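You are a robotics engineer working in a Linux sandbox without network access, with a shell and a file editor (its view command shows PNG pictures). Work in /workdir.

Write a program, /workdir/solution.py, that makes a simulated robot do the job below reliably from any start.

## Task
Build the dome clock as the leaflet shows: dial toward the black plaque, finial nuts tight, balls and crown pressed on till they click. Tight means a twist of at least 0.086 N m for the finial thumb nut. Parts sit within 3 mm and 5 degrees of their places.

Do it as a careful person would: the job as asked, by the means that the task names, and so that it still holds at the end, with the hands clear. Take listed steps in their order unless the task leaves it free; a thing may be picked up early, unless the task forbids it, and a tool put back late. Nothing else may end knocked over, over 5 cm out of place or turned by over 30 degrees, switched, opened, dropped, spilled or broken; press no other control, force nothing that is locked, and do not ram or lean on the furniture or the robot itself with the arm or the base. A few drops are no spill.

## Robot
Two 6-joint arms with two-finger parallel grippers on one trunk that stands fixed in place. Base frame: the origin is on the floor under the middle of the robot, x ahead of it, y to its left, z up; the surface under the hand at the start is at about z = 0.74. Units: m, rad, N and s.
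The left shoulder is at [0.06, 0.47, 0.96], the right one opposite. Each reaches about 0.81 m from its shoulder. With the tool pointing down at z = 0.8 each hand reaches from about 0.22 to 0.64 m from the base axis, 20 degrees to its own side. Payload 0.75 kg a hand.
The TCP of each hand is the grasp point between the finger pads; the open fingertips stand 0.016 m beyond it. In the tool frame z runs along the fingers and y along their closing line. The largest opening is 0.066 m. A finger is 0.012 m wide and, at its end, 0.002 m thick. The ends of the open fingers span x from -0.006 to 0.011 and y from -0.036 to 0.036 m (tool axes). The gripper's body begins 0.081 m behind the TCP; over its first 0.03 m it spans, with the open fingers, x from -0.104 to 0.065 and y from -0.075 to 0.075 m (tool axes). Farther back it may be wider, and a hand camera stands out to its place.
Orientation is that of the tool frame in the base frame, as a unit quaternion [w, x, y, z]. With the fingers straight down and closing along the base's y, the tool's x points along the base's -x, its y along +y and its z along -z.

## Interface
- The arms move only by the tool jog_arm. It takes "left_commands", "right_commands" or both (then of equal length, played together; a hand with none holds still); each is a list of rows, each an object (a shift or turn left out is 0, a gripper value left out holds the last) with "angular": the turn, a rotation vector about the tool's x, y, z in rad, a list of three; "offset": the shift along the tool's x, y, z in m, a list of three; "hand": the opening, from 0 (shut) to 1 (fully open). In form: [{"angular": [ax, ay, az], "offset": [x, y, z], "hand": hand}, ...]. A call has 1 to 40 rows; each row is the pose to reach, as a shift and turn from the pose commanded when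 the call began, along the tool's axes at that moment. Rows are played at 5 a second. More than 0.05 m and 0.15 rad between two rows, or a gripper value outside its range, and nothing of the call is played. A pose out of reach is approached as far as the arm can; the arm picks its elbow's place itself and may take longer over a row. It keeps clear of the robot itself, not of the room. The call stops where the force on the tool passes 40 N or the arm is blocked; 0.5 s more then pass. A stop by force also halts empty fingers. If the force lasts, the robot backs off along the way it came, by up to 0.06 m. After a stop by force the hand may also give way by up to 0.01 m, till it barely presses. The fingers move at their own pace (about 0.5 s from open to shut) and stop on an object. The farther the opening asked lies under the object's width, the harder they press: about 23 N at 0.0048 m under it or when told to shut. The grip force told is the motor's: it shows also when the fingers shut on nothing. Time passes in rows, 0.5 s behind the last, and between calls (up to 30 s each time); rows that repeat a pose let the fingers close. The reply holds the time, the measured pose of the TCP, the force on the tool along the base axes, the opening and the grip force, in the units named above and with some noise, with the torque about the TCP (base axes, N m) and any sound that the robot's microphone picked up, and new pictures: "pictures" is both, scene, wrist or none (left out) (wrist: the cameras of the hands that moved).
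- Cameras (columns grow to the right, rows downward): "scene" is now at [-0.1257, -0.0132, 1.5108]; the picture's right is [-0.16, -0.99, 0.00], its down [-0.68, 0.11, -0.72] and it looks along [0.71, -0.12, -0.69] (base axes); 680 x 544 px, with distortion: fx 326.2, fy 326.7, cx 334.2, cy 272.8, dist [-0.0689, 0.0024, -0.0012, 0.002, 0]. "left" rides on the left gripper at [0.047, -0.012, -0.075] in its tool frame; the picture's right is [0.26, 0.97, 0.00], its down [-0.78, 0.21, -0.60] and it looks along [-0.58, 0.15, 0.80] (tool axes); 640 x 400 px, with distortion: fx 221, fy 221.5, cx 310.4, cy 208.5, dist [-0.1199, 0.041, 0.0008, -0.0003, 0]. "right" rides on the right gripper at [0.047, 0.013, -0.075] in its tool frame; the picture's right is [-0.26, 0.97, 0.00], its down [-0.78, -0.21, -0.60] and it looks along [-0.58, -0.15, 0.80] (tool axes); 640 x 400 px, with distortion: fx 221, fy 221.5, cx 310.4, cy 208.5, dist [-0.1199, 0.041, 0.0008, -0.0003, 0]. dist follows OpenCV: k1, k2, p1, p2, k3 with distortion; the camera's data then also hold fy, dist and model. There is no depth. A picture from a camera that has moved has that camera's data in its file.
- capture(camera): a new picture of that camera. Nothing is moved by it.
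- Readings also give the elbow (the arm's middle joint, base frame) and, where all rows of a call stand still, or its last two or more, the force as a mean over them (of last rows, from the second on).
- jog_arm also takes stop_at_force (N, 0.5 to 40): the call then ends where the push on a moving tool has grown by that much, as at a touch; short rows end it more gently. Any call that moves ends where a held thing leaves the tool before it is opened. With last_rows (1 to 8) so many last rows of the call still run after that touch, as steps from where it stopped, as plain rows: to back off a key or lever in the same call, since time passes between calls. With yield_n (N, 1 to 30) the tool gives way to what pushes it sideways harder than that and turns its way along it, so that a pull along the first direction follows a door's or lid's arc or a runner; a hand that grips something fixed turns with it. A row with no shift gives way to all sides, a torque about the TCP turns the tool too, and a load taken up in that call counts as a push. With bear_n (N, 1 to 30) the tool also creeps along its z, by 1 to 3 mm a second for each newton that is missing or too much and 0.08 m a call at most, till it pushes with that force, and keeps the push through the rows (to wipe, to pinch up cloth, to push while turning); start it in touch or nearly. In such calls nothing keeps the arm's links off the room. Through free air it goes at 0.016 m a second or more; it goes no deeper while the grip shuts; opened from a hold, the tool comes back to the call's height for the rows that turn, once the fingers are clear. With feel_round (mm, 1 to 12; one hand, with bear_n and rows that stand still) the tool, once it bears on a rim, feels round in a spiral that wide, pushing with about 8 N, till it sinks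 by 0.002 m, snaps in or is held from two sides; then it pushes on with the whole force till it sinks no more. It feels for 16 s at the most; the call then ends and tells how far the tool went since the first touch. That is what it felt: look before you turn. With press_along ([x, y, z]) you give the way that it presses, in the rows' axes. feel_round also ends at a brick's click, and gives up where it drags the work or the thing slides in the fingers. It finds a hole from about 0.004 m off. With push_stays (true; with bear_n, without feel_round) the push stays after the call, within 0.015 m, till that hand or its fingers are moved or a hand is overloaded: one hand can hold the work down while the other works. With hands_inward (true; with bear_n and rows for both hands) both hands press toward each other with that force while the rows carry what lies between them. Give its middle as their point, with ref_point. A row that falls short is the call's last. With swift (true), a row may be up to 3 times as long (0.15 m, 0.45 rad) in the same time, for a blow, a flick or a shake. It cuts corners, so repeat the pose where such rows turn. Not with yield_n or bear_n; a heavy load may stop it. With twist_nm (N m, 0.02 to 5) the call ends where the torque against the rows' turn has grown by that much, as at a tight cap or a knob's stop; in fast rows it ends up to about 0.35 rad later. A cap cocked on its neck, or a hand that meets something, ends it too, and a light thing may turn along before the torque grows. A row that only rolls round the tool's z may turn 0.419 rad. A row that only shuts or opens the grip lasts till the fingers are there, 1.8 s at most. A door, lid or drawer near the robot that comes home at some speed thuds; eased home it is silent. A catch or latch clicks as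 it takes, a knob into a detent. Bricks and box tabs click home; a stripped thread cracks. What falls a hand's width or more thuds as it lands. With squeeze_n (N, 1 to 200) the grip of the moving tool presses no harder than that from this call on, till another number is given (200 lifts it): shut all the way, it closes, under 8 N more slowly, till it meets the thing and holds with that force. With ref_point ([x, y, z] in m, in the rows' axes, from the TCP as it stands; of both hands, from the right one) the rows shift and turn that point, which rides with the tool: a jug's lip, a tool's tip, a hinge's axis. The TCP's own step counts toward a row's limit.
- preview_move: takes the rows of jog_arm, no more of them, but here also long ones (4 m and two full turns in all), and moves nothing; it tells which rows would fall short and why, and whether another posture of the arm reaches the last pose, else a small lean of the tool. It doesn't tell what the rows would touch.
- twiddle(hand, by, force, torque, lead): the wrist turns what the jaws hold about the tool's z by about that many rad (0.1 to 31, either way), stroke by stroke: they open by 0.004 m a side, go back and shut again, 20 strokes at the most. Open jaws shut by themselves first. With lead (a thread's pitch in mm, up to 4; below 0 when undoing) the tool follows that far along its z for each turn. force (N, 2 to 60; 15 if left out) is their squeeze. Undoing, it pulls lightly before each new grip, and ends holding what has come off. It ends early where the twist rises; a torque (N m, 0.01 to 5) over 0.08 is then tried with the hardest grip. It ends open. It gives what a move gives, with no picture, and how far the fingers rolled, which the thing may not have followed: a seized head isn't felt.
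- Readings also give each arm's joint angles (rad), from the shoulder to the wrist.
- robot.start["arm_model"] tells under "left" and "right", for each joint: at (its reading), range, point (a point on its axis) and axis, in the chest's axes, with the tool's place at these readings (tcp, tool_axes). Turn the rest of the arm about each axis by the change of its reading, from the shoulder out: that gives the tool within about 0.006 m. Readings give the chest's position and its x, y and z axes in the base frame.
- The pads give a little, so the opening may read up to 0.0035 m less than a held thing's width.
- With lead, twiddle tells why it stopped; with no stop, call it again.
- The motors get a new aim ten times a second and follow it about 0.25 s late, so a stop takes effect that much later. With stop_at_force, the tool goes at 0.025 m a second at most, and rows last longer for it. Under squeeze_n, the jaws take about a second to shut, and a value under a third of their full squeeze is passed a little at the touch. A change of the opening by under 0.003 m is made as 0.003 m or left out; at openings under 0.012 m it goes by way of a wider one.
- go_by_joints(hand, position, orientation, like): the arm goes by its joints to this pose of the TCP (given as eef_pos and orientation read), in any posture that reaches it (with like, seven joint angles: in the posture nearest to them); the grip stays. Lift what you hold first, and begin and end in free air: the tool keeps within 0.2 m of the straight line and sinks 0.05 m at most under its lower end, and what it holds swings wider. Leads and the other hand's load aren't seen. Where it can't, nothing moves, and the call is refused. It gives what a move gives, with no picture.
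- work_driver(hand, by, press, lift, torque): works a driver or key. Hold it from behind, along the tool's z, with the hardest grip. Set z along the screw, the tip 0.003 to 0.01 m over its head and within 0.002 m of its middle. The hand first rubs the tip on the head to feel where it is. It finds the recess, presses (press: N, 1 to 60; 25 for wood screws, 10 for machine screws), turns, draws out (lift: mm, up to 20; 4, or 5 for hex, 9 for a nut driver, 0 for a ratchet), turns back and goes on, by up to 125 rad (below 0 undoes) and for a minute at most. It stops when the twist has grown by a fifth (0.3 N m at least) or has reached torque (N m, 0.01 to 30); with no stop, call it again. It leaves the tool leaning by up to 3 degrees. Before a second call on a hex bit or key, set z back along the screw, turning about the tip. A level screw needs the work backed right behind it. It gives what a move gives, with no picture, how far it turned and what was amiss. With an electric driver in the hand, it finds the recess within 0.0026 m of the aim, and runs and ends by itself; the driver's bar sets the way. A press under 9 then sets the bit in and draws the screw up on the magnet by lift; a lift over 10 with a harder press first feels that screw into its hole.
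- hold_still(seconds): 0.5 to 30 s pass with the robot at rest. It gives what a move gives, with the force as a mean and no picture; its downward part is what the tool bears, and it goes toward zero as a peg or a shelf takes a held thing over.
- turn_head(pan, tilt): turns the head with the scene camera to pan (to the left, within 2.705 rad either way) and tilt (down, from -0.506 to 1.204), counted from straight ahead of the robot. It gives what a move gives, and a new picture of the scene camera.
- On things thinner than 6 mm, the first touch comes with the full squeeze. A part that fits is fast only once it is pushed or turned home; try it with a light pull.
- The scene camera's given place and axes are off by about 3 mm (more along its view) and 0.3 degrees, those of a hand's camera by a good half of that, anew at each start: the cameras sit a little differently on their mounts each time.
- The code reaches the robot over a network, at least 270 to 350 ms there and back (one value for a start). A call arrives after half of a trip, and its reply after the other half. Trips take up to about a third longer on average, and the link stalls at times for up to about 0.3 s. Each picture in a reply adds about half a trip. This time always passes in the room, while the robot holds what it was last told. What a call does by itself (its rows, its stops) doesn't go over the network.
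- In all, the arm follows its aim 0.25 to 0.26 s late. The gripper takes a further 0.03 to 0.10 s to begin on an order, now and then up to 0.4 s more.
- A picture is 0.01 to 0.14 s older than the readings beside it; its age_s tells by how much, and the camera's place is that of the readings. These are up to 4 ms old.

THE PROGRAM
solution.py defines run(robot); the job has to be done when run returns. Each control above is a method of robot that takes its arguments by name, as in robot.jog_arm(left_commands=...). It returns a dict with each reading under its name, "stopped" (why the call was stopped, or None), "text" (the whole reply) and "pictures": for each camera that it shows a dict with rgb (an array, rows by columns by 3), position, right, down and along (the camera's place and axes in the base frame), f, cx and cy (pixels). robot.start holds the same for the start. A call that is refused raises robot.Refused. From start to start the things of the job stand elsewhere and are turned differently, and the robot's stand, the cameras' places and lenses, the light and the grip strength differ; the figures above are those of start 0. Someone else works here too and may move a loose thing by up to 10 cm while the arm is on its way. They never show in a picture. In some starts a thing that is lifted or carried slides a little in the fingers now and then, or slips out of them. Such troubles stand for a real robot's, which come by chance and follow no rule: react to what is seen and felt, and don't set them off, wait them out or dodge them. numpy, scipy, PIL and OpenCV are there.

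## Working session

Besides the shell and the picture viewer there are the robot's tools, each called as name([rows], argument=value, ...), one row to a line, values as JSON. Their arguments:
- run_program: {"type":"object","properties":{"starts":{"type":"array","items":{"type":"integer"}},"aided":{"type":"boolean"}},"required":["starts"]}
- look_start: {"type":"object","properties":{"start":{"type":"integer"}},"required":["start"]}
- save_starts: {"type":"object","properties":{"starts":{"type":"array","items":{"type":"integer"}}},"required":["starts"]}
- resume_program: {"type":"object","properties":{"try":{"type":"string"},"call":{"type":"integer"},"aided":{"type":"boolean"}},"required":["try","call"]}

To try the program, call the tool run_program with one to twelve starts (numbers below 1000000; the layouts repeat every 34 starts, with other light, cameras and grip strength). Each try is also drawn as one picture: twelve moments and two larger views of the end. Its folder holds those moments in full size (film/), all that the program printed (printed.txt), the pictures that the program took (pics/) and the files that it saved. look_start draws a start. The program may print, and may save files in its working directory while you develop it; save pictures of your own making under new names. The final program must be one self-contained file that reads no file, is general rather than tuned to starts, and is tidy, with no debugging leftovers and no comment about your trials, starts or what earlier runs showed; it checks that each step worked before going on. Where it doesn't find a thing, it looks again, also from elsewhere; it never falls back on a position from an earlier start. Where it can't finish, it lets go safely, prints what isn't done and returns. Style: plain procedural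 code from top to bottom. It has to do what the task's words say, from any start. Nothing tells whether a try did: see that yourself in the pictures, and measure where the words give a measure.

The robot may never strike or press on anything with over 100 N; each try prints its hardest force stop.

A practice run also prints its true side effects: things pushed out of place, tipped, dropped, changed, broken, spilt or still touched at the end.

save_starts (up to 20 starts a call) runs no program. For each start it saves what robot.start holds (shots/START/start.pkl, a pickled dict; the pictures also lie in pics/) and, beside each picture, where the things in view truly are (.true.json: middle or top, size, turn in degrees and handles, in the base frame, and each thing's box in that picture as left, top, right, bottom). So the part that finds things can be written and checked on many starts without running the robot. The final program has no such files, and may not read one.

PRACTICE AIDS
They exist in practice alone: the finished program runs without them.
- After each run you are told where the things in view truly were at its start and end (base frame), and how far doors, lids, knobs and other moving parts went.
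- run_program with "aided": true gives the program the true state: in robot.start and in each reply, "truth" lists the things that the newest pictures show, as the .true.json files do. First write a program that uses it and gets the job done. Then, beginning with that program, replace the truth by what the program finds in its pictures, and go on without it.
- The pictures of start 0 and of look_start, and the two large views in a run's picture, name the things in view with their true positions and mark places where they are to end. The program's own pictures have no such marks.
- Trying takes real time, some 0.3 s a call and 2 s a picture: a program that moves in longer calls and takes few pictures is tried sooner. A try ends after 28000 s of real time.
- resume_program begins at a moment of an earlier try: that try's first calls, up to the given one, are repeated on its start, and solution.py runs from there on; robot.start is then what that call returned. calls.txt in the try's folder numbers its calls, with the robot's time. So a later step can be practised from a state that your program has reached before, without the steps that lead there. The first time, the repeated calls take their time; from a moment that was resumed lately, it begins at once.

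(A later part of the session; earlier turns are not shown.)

```bash
cd /workdir; cat src/d_vision.py src/e_world.py
```

```text
# ---------------------------------------------------------------- pictures

COLOUR_GAIN = {camera: np.ones(3, np.float32) for camera in ERRORS}


def view_of(reply, camera):
    """A picture with its camera's data and the colour maps that the fits work on."""
    picture = reply["pictures"][camera]
    u, _, vt = np.linalg.svd(np.array([picture["right"], picture["down"], picture["along"]], float).T)
    view = {"camera": camera, "read": pose_of(picture["position"], u @ vt), "dist": np.array(picture["dist"], float),
            "focal": np.array([picture["f"], picture["fy"]]), "centre": np.array([picture["cx"], picture["cy"]])}
    rgb = picture["rgb"].astype(np.float32)
    view["covered"] = np.zeros(rgb.shape[:2], np.uint8)
    if camera != "scene":
        view["joints"] = read_joints(reply, camera)
        view["read"] = pose_of(reply[camera + "_eef_pos"], u @ vt @ MOUNT[camera][:3, :3].T)
        view["opening"] = reply[camera + "_gripper_width"]
    locate(view)
    add_colour_maps(view, rgb)
    return view


def camera_pose(view):
    camera = view["camera"]
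    if camera == "scene":
        return twisted(view["read"], ERRORS["scene"])
    return true_pose(camera, view["joints"], view["read"]) @ twisted(MOUNT[camera], ERRORS[camera][11:])


def locate(view):
    """Sets the view's camera pose, and what the fingers hide, by the present calibration."""
    view["pose"] = camera_pose(view)
    if view["camera"] != "scene":
        view["tool"] = true_pose(view["camera"], view["joints"], view["read"])
        fingers = np.zeros_like(view["covered"])
        for side in (-1, 1):
            paint(view, FINGER[side], view["tool"] @ pose_of([0, side * view["opening"] / 2, 0]), fingers)
        view["covered"] = cv2.dilate(fingers, np.ones((7, 7), np.uint8))


def add_colour_maps(view, rgb):
    """Balances the colours on the green table top, then tells brass, wood and table apart."""
    soft = cv2.GaussianBlur(rgb, (0, 0), 0.7)
    red, green, blue = soft[::4, ::4].transpose(2, 0, 1)
    felt = (green > 1.1 * red) & (green > 1.03 * blue) & (blue > 0.6 * green) & (green > 35)
    if felt.mean() > 0.08:
        gain = np.array([0.8, 1.0, 0.79]) / np.median(soft[::4, ::4][felt] / green[felt][:, None], axis=0)
        COLOUR_GAIN[view["camera"]] = np.clip(gain, 0.8, 1.25).astype(np.float32)
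    red, green, blue = (soft * COLOUR_GAIN[view["camera"]]).transpose(2, 0, 1)
    top = np.maximum(red, green)
    blueness = (blue + 3) / (top + 3)
    view["rgb"], view["blueness"] = rgb * COLOUR_GAIN[view["camera"]], blueness
    view["table"] = ((green > 1.1 * red) & (blueness > 0.62) & (blueness < 0.95)).astype(np.float32)
    view["wood"] = ((red > 1.18 * green) & (blueness > 0.42) & (blueness < 0.68) & (red > 45)).astype(np.float32)
    span = int(np.clip(0.017 * view["focal"][0] / (view["pose"][2, 3] - TABLE), 6, 40))
    woody = cv2.dilate((cv2.blur(view["wood"], (span, span)) > 0.85).astype(np.uint8), np.ones((2 * span + 3,) * 2, np.uint8))
    deep = np.clip((0.50 - blueness) / 0.1, 0, 1) * (top > 22)
    glint = (green > 150) & (red < 1.2 * green) & (red > green) & (green - blue > 50)
    warm = np.clip((red / (green + 1) - 0.96) / 0.1, 0, 1) * (blueness < 0.7) * (top > 35) * (woody == 0)
    view["brass"] = np.maximum(np.maximum(deep, warm), glint).astype(np.float32)
    white = (red > 0.95 * green) & (blueness > 0.68) & (top > 70)
    view["works"] = cv2.morphologyEx(np.maximum(view["brass"], white), cv2.MORPH_CLOSE, np.ones((3, 3)))


def pixels_of(view, points):
    """Where points of the base frame fall in the picture."""
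    local = carry(inverse(view["pose"]), points)
    depth = np.maximum(local[..., 2], 0.3 * np.hypot(local[..., 0], local[..., 1]) + 1e-6)
    x, y = local[..., 0] / depth, local[..., 1] / depth
    k1, k2, p1, p2, k3 = view["dist"]
    r2 = x * x + y * y
    capped = np.minimum(r2, 3.5)
    scale = 1 + capped * (k1 + capped * (k2 + capped * k3))
    return view["centre"] + view["focal"] * np.stack([x * scale + 2 * p1 * x * y + p2 * (r2 + 2 * x * x),
                                                      y * scale + p1 * (r2 + 2 * y * y) + 2 * p2 * x * y], -1)


def rays_of(view, pixels):
    """The directions in the base frame that pixels look along."""
    seen = (np.asarray(pixels, float) - view["centre"]) / view["focal"]
    k1, k2, p1, p2, k3 = view["dist"]
    x, y = seen[..., 0], seen[..., 1]
    for _ in range(12):
        r2 = x * x + y * y
        scale = 1 + r2 * (k1 + r2 * (k2 + r2 * k3))
        x, y = ((seen[..., 0] - 2 * p1 * x * y - p2 * (r2 + 2 * x * x)) / scale,
                (seen[..., 1] - p1 * (r2 + 2 * y * y) - 2 * p2 * x * y) / scale)
    return unit(np.stack([x, y, np.ones_like(x)], -1) @ view["pose"][:3, :3].T)


def points_at_height(view, pixels, height):
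    rays, eye = rays_of(view, pixels), view["pose"][:3, 3]
    return eye + rays * ((height - eye[2]) / np.minimum(rays[..., 2], -0.02))[..., None]


def paint(view, body, pose, canvas, origin=(0, 0), zoom=1):
    """Fills the body's silhouette into the canvas, whose top left pixel is the picture's pixel 'origin'."""
    ends, _, owner = sight_planes(body, carry(inverse(pose), view["pose"][:3, 3]))
    share = np.linspace(0, 1, 2 if body["radius"] < 0.04 else 6)[:, None]
    points = ends[:, None, 0] * (1 - share) + ends[:, None, 1] * share
    pixels = np.clip((pixels_of(view, carry(pose, points)) - origin + 0.5) * zoom - 0.5, -4000, 4000)
    for number in np.unique(owner):
        ring = pixels[owner == number].reshape(-1, 2)
        offsets = ring - ring.mean(0)
        ring = ring[np.argsort(np.arctan2(offsets[:, 1], offsets[:, 0]))]
        cv2.fillPoly(canvas, [np.round(ring * 16).astype(np.int32)], 1, shift=4)
    return canvas


def sample(image, pixels):
    pixels = np.asarray(pixels, np.float32)
    return cv2.remap(image, pixels[..., 0], pixels[..., 1], cv2.INTER_LINEAR, borderMode=cv2.BORDER_REPLICATE)


def in_picture(view, pixels, border=3):
    return ((pixels >= border) & (pixels <= np.array(view["covered"].shape[::-1]) - 1 - border)).all(-1)


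def in_sight(view, pixels, border=3):
    rows, columns = view["covered"].shape
    x, y = np.round(pixels[..., 0]).astype(int), np.round(pixels[..., 1]).astype(int)
    return in_picture(view, pixels, border) & (view["covered"][np.clip(y, 0, rows - 1), np.clip(x, 0, columns - 1)] == 0)


# ---------------------------------------------------------------- fitting a body to the edges in a picture


def edge_offsets(view, pixels, normals, stuff, reach):
    """How far out along the normals the picture's edge lies (pixels), and where one was found at all."""
    steps = np.arange(-reach - 3, reach + 3.01, 0.5)
    line = pixels[:, None] + normals[:, None] * steps[:, None]
    rgb = sample(view["rgb"], line)
    red, green = rgb[..., 0], rgb[..., 1]
    change = rgb[:, :-2] - rgb[:, 2:]
    if stuff in ("brass", "wood", "works"):
        share = ndimage.uniform_filter1d(sample(view[stuff], line), 3, axis=1)
        jump = share[:, 2:-10] - share[:, 10:-2]
        fall = change @ np.float32([1, -1, 0] if stuff == "wood" else [0.22, 0, -1])
        if stuff != "wood":
            fall = np.where(green[:, :-2] + red[:, :-2] > 1.5 * (green[:, 2:] + red[:, 2:]), np.abs(fall), fall)
        fall = fall[:, 4:-4]
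        score = (jump > 0.45) * fall[:, 1:-1] / (fall.max(1, keepdims=True).clip(4, None))
        least = 3.0
    else:
        fall = {"any": np.linalg.norm(change, axis=2) / 1.5, "dark": -change.mean(2), "pale": change[..., 2]}[stuff][:, 4:-4]
        score = np.sqrt(np.clip(fall[:, 1:-1] / fall.max(1, keepdims=True).clip(3, None), 0, 1))
        least = 3.5 if stuff == "any" else 2.0
    peak = (fall[:, 1:-1] >= fall[:, :-2]) & (fall[:, 1:-1] >= fall[:, 2:]) & (fall[:, 1:-1] > least)
    score = peak * np.minimum(score, 0.7) * (1 - 0.6 * np.abs(steps[6:-6]) / reach)
    best, rows = score.argmax(1), np.arange(len(pixels))
    before, here, after = fall[rows, best], fall[rows, best + 1], fall[rows, best + 2]
    offsets = steps[6:-6][best] + 0.25 * (after - before) / np.maximum(2 * here - before - after, 1e-3)
    found = (score[rows, best] > 0.1) & in_sight(view, pixels + normals * np.clip(offsets, -reach, reach)[:, None])
    return np.where(found, offsets, 0.0), found


def edge_terms(view, body, pose, stuff, reach):
    """Misfits along the outline (pixels), their slopes by a twist of the pose, and the count of points in sight."""
    eye = carry(inverse(pose), view["pose"][:3, 3])
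    pixel = 1 / view["focal"][0]
    size = body["radius"] / max(norm(body["middle"] - eye), 0.02) / pixel
    points, along, outward = outline(body, eye, np.clip(size / 25, 1.0, 3.0) * pixel, 1.2 * pixel)
    points, along, outward = carry(pose, points), along @ pose[:3, :3].T, outward @ pose[:3, :3].T
    pixels = pixels_of(view, points)
    seen = in_sight(view, pixels)
    if not seen.any():
        return np.zeros(0), np.zeros((0, 6)), 0, np.zeros((0, 2))
    points, along, outward, pixels = points[seen], along[seen], outward[seen], pixels[seen]
    slope = (pixels_of(view, points[:, None] + 1e-5 * np.eye(3)) - pixels[:, None]) / 1e-5
    tangent = unit(np.einsum("nk,nkj->nj", along, slope))
    normals = np.c_[tangent[:, 1], -tangent[:, 0]]
    normals *= np.sign((normals * np.einsum("nk,nkj->nj", outward, slope)).sum(1))[:, None]
    offsets, found = edge_offsets(view, pixels, normals, stuff, reach)
    push = np.einsum("nkj,nj->nk", slope, normals)
    slopes = np.c_[push, np.cross(points - pose[:3, 3], push)]
    return offsets[found], slopes[found], len(points), (pixels + normals * offsets[:, None])[found]


def edge_weights(misfits, reach):
    """Weights that discount stray edges; neighbouring points share their errors, hence the wide spread."""
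    return 1 / (1 + (misfits / max(0.6, reach / 4)) ** 2) ** 2 / max(0.7, reach / 3) ** 2


def fit(view, features, pose, spread, reaches=(6, 4, 3, 2, 2)):
    """The pose that suits the picture's edges best, starting from one that is good to 'spread' (or that covariance).

    Also tells the share of the visible outline that lies on edges, the count of such points, and the
    information and pull that the edges alone put on a twist of the pose. Blur and gloss make outlines
    look a little fatter or thinner, so that is fitted along as a seventh unknown.
    """
    first, prior = pose, np.zeros((7, 7))
    prior[:6, :6] = np.diag(1 / np.maximum(spread, 1e-6) ** 2) if np.ndim(spread) == 1 else np.linalg.inv(spread)
    prior[6, 6] = 1 / 0.35 ** 2
    for reach in reaches:
        terms = [edge_terms(view, body, pose, stuff, reach) for body, stuff in features]
        misfits, slopes = np.concatenate([t[0] for t in terms]), np.vstack([t[1] for t in terms])
        slopes = np.c_[slopes, np.ones(len(slopes))]
        step, drift = np.zeros(7), np.r_[twist_between(first, pose), 0]
        for soften in (2, 1, 1):
            weighted = slopes.T * edge_weights(misfits - slopes @ step, reach * soften) * min(1, 120 / max(len(misfits), 1))
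            step = np.linalg.solve(weighted @ slopes + prior, weighted @ misfits - prior @ drift)
        pose = twisted(pose, step[:6])
    good = int((np.abs(misfits - slopes @ step) < 1.0).sum())
    whole, pull = weighted @ slopes, weighted @ (misfits - slopes[:, :6] @ step[:6])
    by_swell = whole[:6, 6] / (whole[6, 6] + prior[6, 6])
    return {"pose": pose, "share": good / max(sum(t[2] for t in terms), 1), "count": good,
            "information": whole[:6, :6] - np.outer(by_swell, whole[6, :6]), "pull": pull[:6] - by_swell * pull[6]}


def good_fit(view, features, pose, spread, least, reaches=(6, 4, 3, 2, 2)):
    """The fit, if more than the 'least' share of the outline bears it out, else None.

    Brass mirrors what is round it, so at need edges of any colour will do, but more of them are asked for.
    """
    for edges, share in ((features, least), ([(body, "any") for body, _ in features], 0.67)):
        found = fit(view, edges, pose, spread, reaches)
        if found["share"] > share and found["count"] >= 12:
            return found
    return None


def match(view, body, stuff, pose, within):
    """Shifts the body level by up to 'within' (m) to where its silhouette best covers the stuff: score and pose."""
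    middle = carry(pose, body["middle"])
    centre = pixels_of(view, middle)
    slope = (pixels_of(view, middle + 1e-3 * np.eye(3)) - centre) / 1e-3
    scale = np.linalg.norm(slope, axis=1).max()
    if not in_picture(view, centre, -0.4 * body["radius"] * scale):
        return -1.0, pose
    zoom = min(1.0, 24 / (body["radius"] * scale))
    half, slack = int(1.5 * body["radius"] * scale * zoom) + 4, int(within * scale * zoom) + 1
    origin = centre - half / zoom + 0.5 / zoom - 0.5
    inner = paint(view, body, pose, np.zeros((2 * half, 2 * half), np.uint8), origin, zoom)
    width = 2 * int(np.clip(0.25 * body["radius"] * scale * zoom, 2, 6)) + 1
    ring = cv2.dilate(inner, cv2.getStructuringElement(cv2.MORPH_ELLIPSE, (width, width))) - inner
    steps = (np.arange(2 * (half + slack)) - slack + 0.5) / zoom - 0.5
    pixels = origin + np.stack(np.meshgrid(steps, steps), -1)
    visible = in_sight(view, pixels, 0).astype(np.float32)
    shown = sample(view[stuff], pixels) * visible
    hit, area, spill, rim = [cv2.matchTemplate(image, shape.astype(np.float32), cv2.TM_CCORR)
                             for shape in (inner, ring) for image in (shown, visible)]
    score = hit / np.maximum(area, 0.55 * inner.sum() + 1) - spill / np.maximum(rim, 0.3 * ring.sum() + 1)
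    row, column = np.unravel_index(score.argmax(), score.shape)
    shift = np.linalg.solve(slope[:2] @ slope[:2].T + (0.1 * scale) ** 2 * np.eye(2),
                            slope[:2] @ (np.array([column, row]) - slack) / zoom)
    return float(score.max()), shifted(pose, [*shift, 0])


# ---------------------------------------------------------------- what is where, and the calibration

# Things by name. Each is "loose" on the table, "built" onto a host, "watched" (built, and measured anew), or in a hand.
THINGS = {}
LOST = {}  # where the things that are missing were last
STAYS = []  # each time a thing rested somewhere: its pose, the guess before, and its sightings
DOUBT = {"errors": None}
VIEW_NOISE = np.diag([0.00025] * 3 + [0.001] * 3) ** 2


def kind_named(name):
    return name.split()[0]


def known(name):
    if name not in THINGS:
        raise RuntimeError("the %s is not to be found" % kind_named(name))
    return THINGS[name]


def doubt_of(shift, turn=0.002, tilt=0.002, height=0.0003):
    return np.array([shift, shift, height, tilt, tilt, turn])


def put(name, pose, spread):
    """Notes that a thing has come to rest at about this pose."""
    stay = {"pose": pose, "guess": pose, "prior": np.diag(1 / np.square(spread)), "sightings": []}
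    STAYS.append(stay)
    thing = THINGS.setdefault(name, {"name": name, "kind": kind_named(name)})
    thing.update(stay=stay, where="loose", features=KINDS[thing["kind"]]["features"])
    return thing


def lose(thing):
    """Notes that a thing is no longer where it was; what has left a hand is taken to lie below it."""
    if thing["name"] in THINGS:
        pose = place_of(thing)
        LOST[thing["name"]] = pose if thing["where"] == "loose" else pose_of([*pose[:2, 3], TABLE])
        del THINGS[thing["name"]]


def put_disc(pose, shift):
    """Notes that the base has moved with all that is on it; only its round disc is fitted till its turn is found again."""
    for thing in THINGS.values():
        if thing["where"] == "watched":
            fasten(thing, "base", place_of(thing))
    put("base", pose, doubt_of(shift))["features"] = KINDS["base"]["features"][:1]


def turn_known():
    return len(THINGS["base"]["features"]) > 1


def place_of(thing):
    if thing["where"] in HANDS:
        return tool_now(thing["where"]) @ thing["in_hand"]
    if thing["where"] == "built":
        return place_of(THINGS[thing["host"]]) @ thing["mount"]
    return thing["stay"]["pose"]


def middle_of(thing):
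    return carry(place_of(thing), outer_body(thing["kind"])["middle"])


def fasten(thing, host, pose):
    thing.update(where="built", host=host, mount=inverse(place_of(THINGS[host])) @ pose)


def built(kind):
    return [thing for thing in THINGS.values() if thing["kind"] == kind and thing["where"] in ("built", "watched")]


def riders(name):
    return [thing for thing in THINGS.values() if thing["where"] == "built" and thing["host"] == name]


def watch(name, spread):
    """Starts to measure the base, or a part on it with what that carries, anew."""
    thing = put(name, place_of(THINGS[name]), spread)
    if name != "base":
        pieces = [carry(rider["mount"], piece) for rider in riders(name) for piece in outer_body(rider["kind"])["corners"]]
        body = body_of(*outer_body(thing["kind"])["corners"], *pieces)
        thing.update(where="watched", features=[(body, "any")] + thing["features"][1:])
    return thing


def error_slopes(view, point):
    """How a pose at this point, fixed to the view's camera, moves with each of the calibration's unknowns."""
    camera, eye = view["camera"], camera_pose(view)[:3, 3]

    def turns(axes, origins):
        return np.c_[np.cross(axes, point - origins), axes]

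    def shifts(axes):
        return np.c_[axes, np.zeros((3, 3))]

    if camera == "scene":
        rows, first = [shifts(np.eye(3)), turns(np.eye(3), eye)], 2 * len(ARM_SPREAD)
    else:
        tool, origins, axes = links(camera, view["joints"] + ERRORS[camera][:6])
        rows = [turns(axes, origins), shifts(np.eye(3)), turns(np.eye(3)[:2], SHOULDER[camera]),
                shifts(tool[:3, :3].T), turns(tool[:3, :3].T, eye)]
        first = HANDS.index(camera) * len(ARM_SPREAD)
    rows = np.vstack(rows)
    slopes = np.zeros((6, 2 * len(ARM_SPREAD) + 6))
    slopes[:, first:first + len(rows)] = rows.T
    return slopes


def add_sighting(thing, view, found):
    soften = np.linalg.inv(np.eye(6) + found["information"] @ VIEW_NOISE * (9 if view["camera"] == "scene" else 1))
    sighting = {key: view.get(key) for key in ("camera", "joints", "read")}
    sighting.update(relative=inverse(view["pose"]) @ found["pose"], information=soften @ found["information"],
                    pull=soften @ found["pull"])
    thing["stay"]["sightings"].append(sighting)


def stay_terms(stay):
    """The normal equations of a stay's sightings; the unknowns are a twist of its pose, then the calibration."""
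    count = 6 + 2 * len(ARM_SPREAD) + 6
    normal, pull = np.zeros((count, count)), np.zeros(count)
    normal[:6, :6], pull[:6] = stay["prior"], stay["prior"] @ twist_between(stay["pose"], stay["guess"])
    for sighting in stay["sightings"]:
        seen = camera_pose(sighting) @ sighting["relative"]
        off = twist_between(seen, stay["pose"])
        slopes = np.c_[np.eye(6), -error_slopes(sighting, seen[:3, 3])]
        strain = sighting["pull"] - sighting["information"] @ off
        weight = 1.0
        if sighting.get("tried"):
            weight = 1 / (1 + strain @ np.linalg.solve(sighting["information"] + np.diag([1e4] * 3 + [10] * 3), strain) / 30)
        sighting["tried"] = True
        normal += weight * slopes.T @ sighting["information"] @ slopes
        pull += weight * slopes.T @ strain
    return normal, pull


def calibrate(rounds=2):
    """Fits the arms' and cameras' errors and all resting poses to all sightings so far."""
    spread = np.concatenate(list(ERROR_SPREAD.values()))
    current = [thing["stay"] for thing in THINGS.values()]
    STAYS[:] = [stay for stay in STAYS if len(stay["sightings"]) > 1 or any(stay is other for other in current)]
    for _ in range(rounds):
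        errors = np.concatenate(list(ERRORS.values()))
        normal, pull = np.diag(1 / spread ** 2), -errors / spread ** 2
        for stay in STAYS:
            own, own_pull = stay_terms(stay)
            stay["doubt"] = np.linalg.inv(own[:6, :6])
            stay["follows"], stay["step"] = -stay["doubt"] @ own[:6, 6:], stay["doubt"] @ own_pull[:6]
            normal += own[6:, 6:] + own[6:, :6] @ stay["follows"]
            pull += own_pull[6:] - own[6:, :6] @ stay["step"]
        DOUBT["errors"] = np.linalg.inv(normal)
        step = DOUBT["errors"] @ pull
        for name, part in zip(ERRORS, np.split(errors + step, [len(ARM_SPREAD), 2 * len(ARM_SPREAD)])):
            ERRORS[name] = part
        for stay in STAYS:
            stay["pose"] = twisted(stay["pose"], stay["step"] + stay["follows"] @ step)


def doubt_in_view(thing, view):
    """The covariance of the thing's pose as this view's camera would see it."""
    stay = thing["stay"]
    if "doubt" not in stay:
        calibrate(1)
    slopes = stay["follows"] - error_slopes(view, stay["pose"][:3, 3])
    return stay["doubt"] + slopes @ DOUBT["errors"] @ slopes.T + 4 * VIEW_NOISE


def without_others(view, name=None, glass=False):
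    """The view with the other brass things counted as covered; for a part on the base, only what the hands hold.

    With 'glass', the dome's glass and the leaflet cover what is behind them too.
    """
    others, watched = np.zeros_like(view["covered"]), name in THINGS and THINGS[name]["where"] == "watched"
    bodies = [(ROOM["stand"], np.eye(4))] if glass and ROOM["stand"] else []
    for thing in THINGS.values():
        if name == "base" and thing["kind"] == "pillar" and thing["where"] == "built":
            continue  # the rods' tips show in front of the pillars
        if thing["name"] != name and thing["kind"] not in FIXTURES and (thing["where"] in HANDS or not watched):
            pose = view["tool"] @ thing["in_hand"] if thing["where"] == view["camera"] else place_of(thing)
            bodies.append((KINDS[thing["kind"]]["solid"] if glass else outer_body(thing["kind"]), pose))
    for body, pose in bodies:
        middle = carry(inverse(view["pose"]) @ pose, body["middle"])
        if middle[2] > max(0.4 * norm(middle) - body["radius"], 0.0):
            paint(view, body, pose, others)
    return dict(view, covered=view["covered"] | cv2.dilate(others, np.ones((5, 5), np.uint8)))


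def pixel_doubt(view, point, covariance):
    """How many pixels a point with this covariance may be off."""
    slope = (pixels_of(view, point + 1e-4 * np.eye(3)) - pixels_of(view, point)) / 1e-4
    return float(np.sqrt(np.linalg.eigvalsh(slope.T @ covariance @ slope)[-1]))


def measure(thing, view):
    """Fits a resting thing in the view, by its silhouette first where its place is in doubt. None if it doesn't show well."""
    pose, (body, stuff) = thing["stay"]["pose"], thing["features"][0]
    middle = carry(inverse(view["pose"]) @ pose, body["middle"])
    if middle[2] < 0.45 * norm(middle):
        return None
    covariance, view = doubt_in_view(thing, view), without_others(view, thing["name"])
    doubt = pixel_doubt(view, pose[:3, 3], covariance[:3, :3])
    if doubt > 1.5 and stuff != "any":
        score, moved = match(view, body, stuff, pose, 3 * np.sqrt(np.trace(covariance[:3, :3])))
        if score > 0.45:
            pose = moved
        elif np.trace(covariance[:3, :3]) > 0.003 ** 2:
            return None
    size = body["radius"] / norm(middle) * view["focal"][0]
    reaches = [reach for reach in (12, 8, 5, 3) if reach < max(3.5, min(size / 3.5, 3 * doubt + 3))]
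    return good_fit(view, thing["features"], pose, covariance, 0.6 if stuff == "any" else 0.45, reaches + [2, 2])


def notice(view, names=None):
    """Adds a sighting for each resting thing that shows where it is expected, the large ones first."""
    seen = []
    locate(view)
    for thing in sorted(THINGS.values(), key=lambda thing: -outer_body(thing["kind"])["radius"]):
        if thing["where"] in ("loose", "watched") and (names is None or thing["name"] in names):
            found = measure(thing, view)
            if found:
                add_sighting(thing, view, found)
                seen.append(thing["name"])
                if len(seen) == 1 and norm(twist_between(thing["stay"]["pose"], found["pose"])[:3]) > 0.002:
                    calibrate()
                    locate(view)
    calibrate()
    locate(view)
    return seen


def votes(views, points, stuff="brass"):
    """For each point, how many of the views show the stuff there, and how many show the point at all."""
    shown = seen = 0
    for view in views:
        pixels = pixels_of(view, points)
        sight = in_sight(view, pixels)
        shown, seen = shown + sample(view[stuff], pixels) * sight, seen + sight
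    return shown, seen


def gone(thing, view):
    """True if the view has a clear, sharp sight of the thing's place, and hardly any of it is there."""
    body, stuff = thing["features"][0]
    points = carry(place_of(thing), np.vstack([(corners + corners.mean(0)) / 2 for corners in body["corners"]]))
    if norm(middle_of(thing) - view["pose"][:3, 3]) > (1.3 if view["camera"] == "scene" else 0.3):
        return False
    shown, seen = votes([without_others(view, thing["name"], glass=True)], points[None], stuff)
    return seen.mean() > 0.8 and shown.sum() < 0.15 * seen.sum()
```

```bash
cd /workdir; cat src/f_motion.py src/g_planning.py
```

```text
# ---------------------------------------------------------------- moving the soft arms

NOW = {"robot": None, "reply": None, "part": {}}  # the last reply, and the part that is being put on
WIDEST = 0.066
TOUCH = 3.5
WRIST_DRAG = 0.06  # about the twist that is read while the wrist rolls unhindered
STIFFNESS = np.array([100.0, 300.0, 280.0, 100.0, 90.0, 10.0])
# For each arm: the commanded pose if it is known, what is added to the joints' lead, where each joint stands in its friction
# band (-1 to 1), the point of the tool that is to be placed exactly, and the push that is read in free air.
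ARMS = {hand: {"aim": None, "trim": np.zeros(6), "way": np.zeros(6), "point": np.zeros(3), "idle": 0.0} for hand in HANDS}


def order(control, moving=None, **arguments):
    """Calls a control of the robot, and watches for clicks and for what slips from the fingers."""
    reply = NOW["reply"] = getattr(NOW["robot"], control)(**arguments)
    if moving and (reply["stopped"] or "commanded pose is now" in reply["text"] or "robot's body" in reply["text"]):
        ARMS[moving]["aim"] = None
    if any(sound in str(reply.get("heard")) for sound in ("snap", "click")):
        NOW["part"]["clicked"] = True
    for thing in filter(None, map(held_by, HANDS)):
        if not holds(thing["where"], thing["hold"], 0.0015):
            ARMS[thing["where"]]["aim"] = None
            lose(thing)
            raise RuntimeError("the %s slipped from the fingers" % thing["kind"])
    return reply


def tool_now(hand):
    return true_pose(hand, read_joints(NOW["reply"], hand), read_pose(NOW["reply"], hand))


def joints_now(hand):
    q = read_joints(NOW["reply"], hand)
    fine = true_joints(hand, tool_now(hand), q)
    return q if fine is None or np.abs(fine - q).max() > 0.02 else fine


def width_now(hand):
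    return NOW["reply"][hand + "_gripper_width"]


def holds(hand, grip, slack=0.0):
    """True if the fingers' opening is what that grip on a thing makes it."""
    return grip["widths"][0] - slack < width_now(hand) < grip["widths"][1] + slack


def held_by(hand):
    return next((thing for thing in THINGS.values() if thing["where"] == hand), None)


def load_of(hand):
    thing = held_by(hand)
    return thing and (thing["kind"], thing["in_hand"])


def bands(hand, q):
    """The joints sag and stick: the middle and half width of the lead that the command has over them."""
    tool, origins, _ = links(hand, q)
    elbow, out = [norm((point - SHOULDER[hand])[:2]) for point in (origins[2], carry(tool, [0, 0, -0.1]))]
    middle = np.array([0, 0.0035 - 0.05 * out, 0.03 * (elbow - out), 0, 0, 0]) + ARMS[hand]["trim"]
    return middle, np.array([0.005, 0.002 + 0.5 * np.clip(-middle[1], 0, 0.05), 0.0065, 0.0015, 0.0015, 0.004])


def command_for(hand, q):
    middle, half = bands(hand, q)
    return q + middle + half * ARMS[hand]["way"]


def go(hand, q):
    """Commands these joint angles outright. False if that is refused or stopped."""
    arm, aim = ARMS[hand], tool_at(hand, command_for(hand, q))
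    x, y, z, w = Rotation.from_matrix(aim[:3, :3]).as_quat().tolist()
    before, arm["aim"] = arm["aim"], aim
    try:
        order("go_by_joints", hand, hand=hand, position=aim[:3, 3].tolist(), orientation=[w, x, y, z],
              like=np.insert(q, 2, 0.0).tolist())
    except NOW["robot"].Refused:
        arm["aim"] = before
    return arm["aim"] is aim


def aim_of(hand):
    """The commanded pose; a stop leaves it in doubt, so then the arm is first commanded to where it is."""
    if ARMS[hand]["aim"] is None and not go(hand, joints_now(hand)):
        ARMS[hand]["aim"] = read_pose(NOW["reply"], hand)
    return ARMS[hand]["aim"]


def play(hand, aims, opening=None, **options):
    """Sends poses to command as rows, with more between them where they lie far apart. False if that was stopped."""
    arm, rows = ARMS[hand], []
    for aim in aims:
        last = rows[-1] if rows else aim_of(hand)
        twist = twist_between(last, aim)
        count = int(max(norm(twist[:3]) / 0.045, norm(twist[3:]) / 0.14)) + 1
        rows += [between(last, aim, k / count) for k in range(1, count + 1)]
    while rows and arm["aim"] is not None:
        steps = [inverse(arm["aim"]) @ row for row in rows[:40]]
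        count = next((k for k, step in enumerate(steps) if norm(vector_of(step[:3, :3])) > 2.5), len(steps))
        commands = [{"offset": step[:3, 3].tolist(), "angular": vector_of(step[:3, :3]).tolist()} for step in steps[:count]]
        if opening is not None:
            commands[0]["hand"] = float(np.clip(opening / WIDEST, 0, 1))
        more = options if count == len(rows) else dict(options, pictures="none")
        arm["aim"], rows = rows[count - 1], rows[count:]
        if "robot's body" in order("jog_arm", hand, **{hand + "_commands": commands, "pictures": "none", **more})["text"]:
            ROOM["barred"].append((hand, tool_now(hand)))
            raise RuntimeError("the robot's body is in the way of the %s arm" % hand)
    return arm["aim"] is not None


def set_opening(hand, opening, **options):
    play(hand, [aim_of(hand)] * 2, opening, **options)


def picture(hand):
    play(hand, [aim_of(hand)], pictures="wrist")
    return view_of(NOW["reply"], hand)


def miss(hand, goal):
    """How far the tool's chosen point is from where the goal has it."""
    return carry(goal, ARMS[hand]["point"]) - carry(tool_now(hand), ARMS[hand]["point"])


def steadied(hand, goal):
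    """The tool's pose and joints now, with a slight wobble of the wrist from the goal's orientation left out."""
    pose, q = tool_now(hand), joints_now(hand)
    if norm(twist_between(pose, goal)[3:]) < 0.012:
        calm = shifted(goal, -miss(hand, goal))
        calm_q = true_joints(hand, calm, q)
        if calm_q is not None:
            return calm, calm_q
    return pose, q


def slide(hand, goal, pace=0.02, learn=True, **options):
    """One straight move to the goal; what it falls short by is added to later moves."""
    arm, aims = ARMS[hand], []
    start, first = steadied(hand, goal)
    twist, q = twist_between(start, goal), first
    count = int(max(norm(twist[:3]) / pace, norm(twist[3:]) / (4 * pace))) + 1
    for k in range(1, count + 1):
        before, q = q, true_joints(hand, between(start, goal, k / count), q)
        if q is None:
            raise RuntimeError("a straight move leaves the reach of the %s arm" % hand)
        rate = (q - before) * count
        arm["way"] = arm["way"] + (np.sign(rate) - arm["way"]) * np.interp(np.abs(rate), [0.0005, 0.0015, 0.008], [0, 0.7, 1])
        command = command_for(hand, q)
        aims.append(tool_at(hand, command))
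    done = play(hand, aims + aims[-1:], **options)
    if done and learn:
        q = steadied(hand, goal)[1]
        middle, half = bands(hand, q)
        moved = (q - first) * np.sign(rate) > 0.0025
        arm["way"] = np.where(moved, np.sign(rate), np.clip((command - q - middle) / half, -1, 1))
        arm["trim"] = np.clip(arm["trim"] + 0.8 * np.clip(command - command_for(hand, q), -0.02, 0.02), -0.08, 0.08)
        arm["idle"] = NOW["reply"][hand + "_wrist_force"][2]
    return done


def push_now(hand):
    return NOW["reply"][hand + "_wrist_force"][2] - ARMS[hand]["idle"]


def nudge(hand, shift):
    """Lets the wrist, which sticks least, shift the tool's chosen point in all later moves."""
    tool, origins, axes = links(hand, joints_now(hand))
    lever = carry(tool, ARMS[hand]["point"]) - origins[3]
    slopes = np.r_[np.cross(axes[3:], lever).T[:2], [0.1 * axes[3:] @ UP]]
    ARMS[hand]["trim"][3:] += np.linalg.solve(slopes.T @ slopes + 0.02 ** 2 * np.eye(3), slopes.T @ np.r_[shift[:2], 0])


def sink(hand, goal):
    """A step down on which no big joint turns back. False if the tool then bears on something."""
    q = true_joints(hand, goal, joints_now(hand))
    if q is None:
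        raise RuntimeError("the %s arm can't go down there" % hand)
    start = aim_of(hand)
    ARMS[hand]["way"][1] = 1.0
    aim = tool_at(hand, command_for(hand, q))
    count = int(norm(aim[:3, 3] - start[:3, 3]) / 0.006) + 1
    done = play(hand, [between(start, aim, k / count) for k in range(1, count + 1)] + [aim])
    return done and push_now(hand) < TOUCH


def rest(hand, shift=(0, 0), down=0.3, **options):
    """Commands the big joints to stick where they are, and the wrist to shift the tool's chosen point."""
    arm = ARMS[hand]
    arm["trim"][3:], arm["way"] = 0, np.array([0, down, 0, 0, 0, 0])
    nudge(hand, shift)
    return play(hand, [tool_at(hand, command_for(hand, joints_now(hand)))] * 2, **options)


def roll(hand, angle, step=0.4, **options):
    """Turns the tool about its own z. False if that was stopped."""
    count = int(abs(angle) / step) + 1
    rows = [{"angular": [0.0, 0.0, angle * k / count]} for k in range(1, count + 1)]
    ARMS[hand]["aim"] = spun(aim_of(hand), angle)
    return not order("jog_arm", hand, **{hand + "_commands": rows}, pictures="none", **options)["stopped"]


def press(hand, goal, force, **options):
    """Holds the tool's chosen point over the goal's, at the height it has, and pushes straight down with the force."""
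    arm = ARMS[hand]
    q = true_joints(hand, shifted(goal, -miss(hand, goal)[2] * UP), joints_now(hand))
    if q is None:
        raise RuntimeError("the %s arm can't press there" % hand)
    tool, origins, axes = links(hand, q)
    arm["way"] = np.array([0, 1.0, 0, 0, 0, 0])
    torque = np.cross(axes, carry(tool, arm["point"]) - origins) @ (-force * UP)
    return play(hand, [tool_at(hand, command_for(hand, q) + torque / STIFFNESS)] * 3, **options)


def swing(hand, q):
    """Goes by the joints to these angles, in slow rows where that is refused or the heavy dome is carried."""
    aim_of(hand)
    arm, here = ARMS[hand], joints_now(hand)
    arm.update(trim=np.zeros(6), way=np.sign(q - here))
    heavy = bool(held_by(hand)) and held_by(hand)["kind"] == "dome"
    if not heavy and go(hand, q):
        return True
    paces = [0.04, 0.02, 0.04, 0.07, 0.04, 0.07] if heavy else 0.09
    stops = np.linspace(here, q, int(np.abs((q - here) / paces).max()) + 2)[1:]
    return arm["aim"] is not None and play(hand, [tool_at(hand, command_for(hand, stop)) for stop in [*stops, q]])


# ---------------------------------------------------------------- clearance, postures and ways

ROOM = {
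    "table": None,  # spots on the table within reach
    "inside": None,  # how far inside the table's edges they lie
    "sought": None,  # spots where parts are sought; the robot's stand hides the nearest of them from the head
    "shown": None,  # the pixels of the head's picture that show the table
    "leaflet": np.zeros((0, 3)),  # points on and round the leaflet
    "stand": None,  # the leaflet as a body
    "reserved": np.zeros((0, 3)),  # points where nothing is to be set down
    "coming": np.zeros((0, 3)),  # points that the clock is going to take up
    "barred": [],  # hands and tool poses at which the robot's own body was in the way
}
PARKED = np.array([0.1, -0.75, 2.0, 0.0, 1.75, 0.0])
FLIP = pose_of(rot=np.diag([-1.0, 1.0, -1.0]))


def own_body_points():
    a, z = np.meshgrid(np.arange(0, 6.28, 0.15), np.arange(0.83, 1.03, 0.02))
    radius = np.where(z < 0.92, 0.115, 0.075)
    column = np.c_[(radius * np.cos(a)).ravel(), (radius * np.sin(a)).ravel(), z.ravel()]
    x, y = np.meshgrid(np.arange(0.03, 0.171, 0.02), np.arange(-0.7, 0.7, 0.02))
    plate = np.c_[x.ravel(), y.ravel(), np.full(x.size, 0.855)]
    return np.vstack([plate, plate[x.ravel() > 0.16] - 0.03 * UP, plate[x.ravel() > 0.16] - 0.06 * UP]
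                     + [column + SHOULDER[hand] * [1, 1, 0] for hand in HANDS])


OWN_BODY = own_body_points()


def obstacles(but=(), extra=()):
    """Points on everything that stands about, but for the named things; a row each for x, y and z."""
    clouds = [carry(place_of(thing), KINDS[thing["kind"]]["skin"]) for thing in THINGS.values()
              if thing["name"] not in but and thing["where"] not in HANDS]
    clouds += [carry(pose, KINDS[kind_named(name)]["skin"]) for name, pose in LOST.items() if name not in THINGS]
    return np.vstack(clouds + [ROOM["leaflet"], ROOM["coming"], OWN_BODY] + list(extra)).T.copy()


def boxed(cloud, low, high):
    return cloud.compress(((cloud > low[:, None]) & (cloud < high[:, None])).all(0), axis=1)


def seen_from(pose, cloud):
    return pose[:3, :3].T @ (cloud - pose[:3, 3:])


def block_distance(block, cloud, limit):
    cloud = boxed(cloud, block["low"] - limit, block["high"] + limit)
    return float((block["planes"][:, :3] @ cloud + block["planes"][:, 3:]).max(0).min(initial=limit))


def height_of(block, pose):
    """How high the block's lowest corner is above the table."""
    return (block["corners"] @ pose[2, :3]).min() + pose[2, 3] - TABLE


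def clearance(hand, q, opening, cloud, load=None, limit=0.02):
    """The least room (m) that fingers, hand, forearm and a load (kind, pose in the hand) have at these joint angles.

    The table counts as an obstacle for all but the fingertips and the load, which only must not enter it.
    """
    tool, origins, _ = links(hand, q + ERRORS[hand][:6])
    tool, rooms = shoulder_error(hand) @ tool, [limit]
    corners = carry(tool, HAND_BOX)
    local = seen_from(tool, boxed(cloud, corners.min(0) - limit, corners.max(0) + limit))
    for block in PALM:
        rooms += [block_distance(block, local, limit + 0.002) - 0.002, height_of(block, tool) - 0.001]
    for side in (-1, 1):
        finger = pose_of([0, side * opening / 2, 0])
        for block in FINGER_BLOCKS[side]:
            low = height_of(block, tool @ finger) - 0.0008
            rooms += [block_distance(block, local - finger[:3, 3:], limit), limit if low > 0 else low]
    if load:
        hull, pose = KINDS[load[0]]["hull"], tool @ load[1]
        corners = carry(pose, hull["corners"])
        local = seen_from(pose, boxed(cloud, corners.min(0) - limit, corners.max(0) + limit))
        rooms += [block_distance(hull, local, limit), height_of(hull, pose) + 0.005]
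    elbow, wrist = origins[2], origins[3]
    tall = boxed(cloud, np.minimum(elbow, wrist) - 0.08, np.maximum(elbow, wrist) + 0.08).T - elbow
    share = np.clip(tall @ (wrist - elbow) / FOREARM ** 2, 0, 1)
    return min(*rooms, np.linalg.norm(tall - share[:, None] * (wrist - elbow), axis=1).min(initial=1.0) - 0.05)


def strain(q):
    """How awkward a posture is: near a stop, stretched out, or with a straight wrist (1 is a lot)."""
    if q is None or (q < JOINT_LOW + 0.1).any() or (q > JOINT_HIGH - 0.1).any() or q[2] < 0.5 or abs(q[3]) > 2.0:
        return np.inf
    return (max(0.0, 0.95 - q[2]) / 0.45) ** 2 + (max(0.0, 0.45 - abs(q[4])) / 0.25) ** 2 + 0.15 * q[3] ** 2 + 0.01 * q[5] ** 2


def joints_along(hand, poses, near=None):
    """Joint angles for the poses in turn, in one posture, or None where that can't be."""
    path = []
    for pose in poses:
        q = true_joints(hand, pose, path[-1] if path else near)
        if strain(q) == np.inf or (path and np.abs(q - path[-1]).max() > 0.9):
            return None
        path.append(q)
    return path


def way_room(hand, stops, opening, cloud, load, enough):
    """The least room along a way by the joints; close to its ends less is asked for."""
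    least = np.inf
    ends = [true_tool(hand, stops[k])[:3, 3] for k in (0, -1)]
    for a, b in zip(stops, stops[1:]):
        count = int(np.abs((b - a) * [1, 1, 1, 0.4, 0.5, 0.3]).max() / 0.035) + 2
        for q in np.linspace(a, b, count)[1:]:
            away = min(norm(true_tool(hand, q)[:3, 3] - end) for end in ends)
            wanted = min(0.03, 0.002 + 0.3 * away)
            least = min(least, clearance(hand, q, opening, cloud, load, 0.031) - wanted)
            if least < enough:
                return least
    return least


def ways_between(hand, here, goal):
    """Ways by the joints: the direct one, ways that keep the tool's lean over higher stops, and ways that lean the arm back."""
    yield [here, goal]
    ends = true_tool(hand, here), true_tool(hand, goal)
    for lift in (0.0, 0.05, 0.12):
        for share in (0.0, 0.2, 0.4):
            tops = [between(*ends, part) for part in (share, 1 - share)]
            tops = [shifted(top, (max(end[2, 3] for end in ends) + lift - top[2, 3]) * UP) for top in tops]
            stops = [true_joints(hand, top, near) for top, near in zip(tops, (here, goal))]
            if all(strain(q) < np.inf and np.abs(q - near).max() < 1.5 for q, near in zip(stops, (here, goal))):
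                yield [here] + stops + [goal]
    for lean in (0.15, 0.3, 0.5, 0.8):
        for tuck in (0, -0.6, 0.6):
            up = lean * np.array([0, -1.0, tuck, 0, -min(tuck, 0), 0])
            for stops in ([(here + goal) / 2 + up], [here + up, goal + up]):
                yield [here] + [np.clip(q, JOINT_LOW + [0.05, 0.05, 0.4, 0.05, 0.05, 0.05], JOINT_HIGH - 0.05) for q in stops] + [goal]


def best_way(hand, goal):
    cloud, best = obstacles(), (-np.inf, None)
    for stops in ways_between(hand, joints_now(hand), goal):
        room = way_room(hand, stops, width_now(hand), cloud, load_of(hand), best[0])
        best = max(best, (room, stops), key=lambda way: way[0])
        if room >= 0:
            break
    if best[0] < -0.015:
        raise RuntimeError("the %s arm has no clear way" % hand)
    return best[1]


def parked(hand):
    return np.abs(joints_now(hand) - PARKED).max() < 0.15


def travel(hand, goal):
    """Takes the arm to these joint angles by a way that keeps clear of things; the other arm gets out of the way."""
    other = HANDS[1 - HANDS.index(hand)]
    if goal is not PARKED and not parked(other):
        travel(other, PARKED)
    for _ in range(3):
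        for q in best_way(hand, goal)[1:]:
            if np.abs(q - joints_now(hand)).max() > 0.02 and not swing(hand, q):
                raise RuntimeError("the %s arm was stopped on its way" % hand)
            if np.abs(q - joints_now(hand)).max() > 0.4:
                break
        else:
            return
    raise RuntimeError("the %s arm doesn't take the posture asked for" % hand)
```

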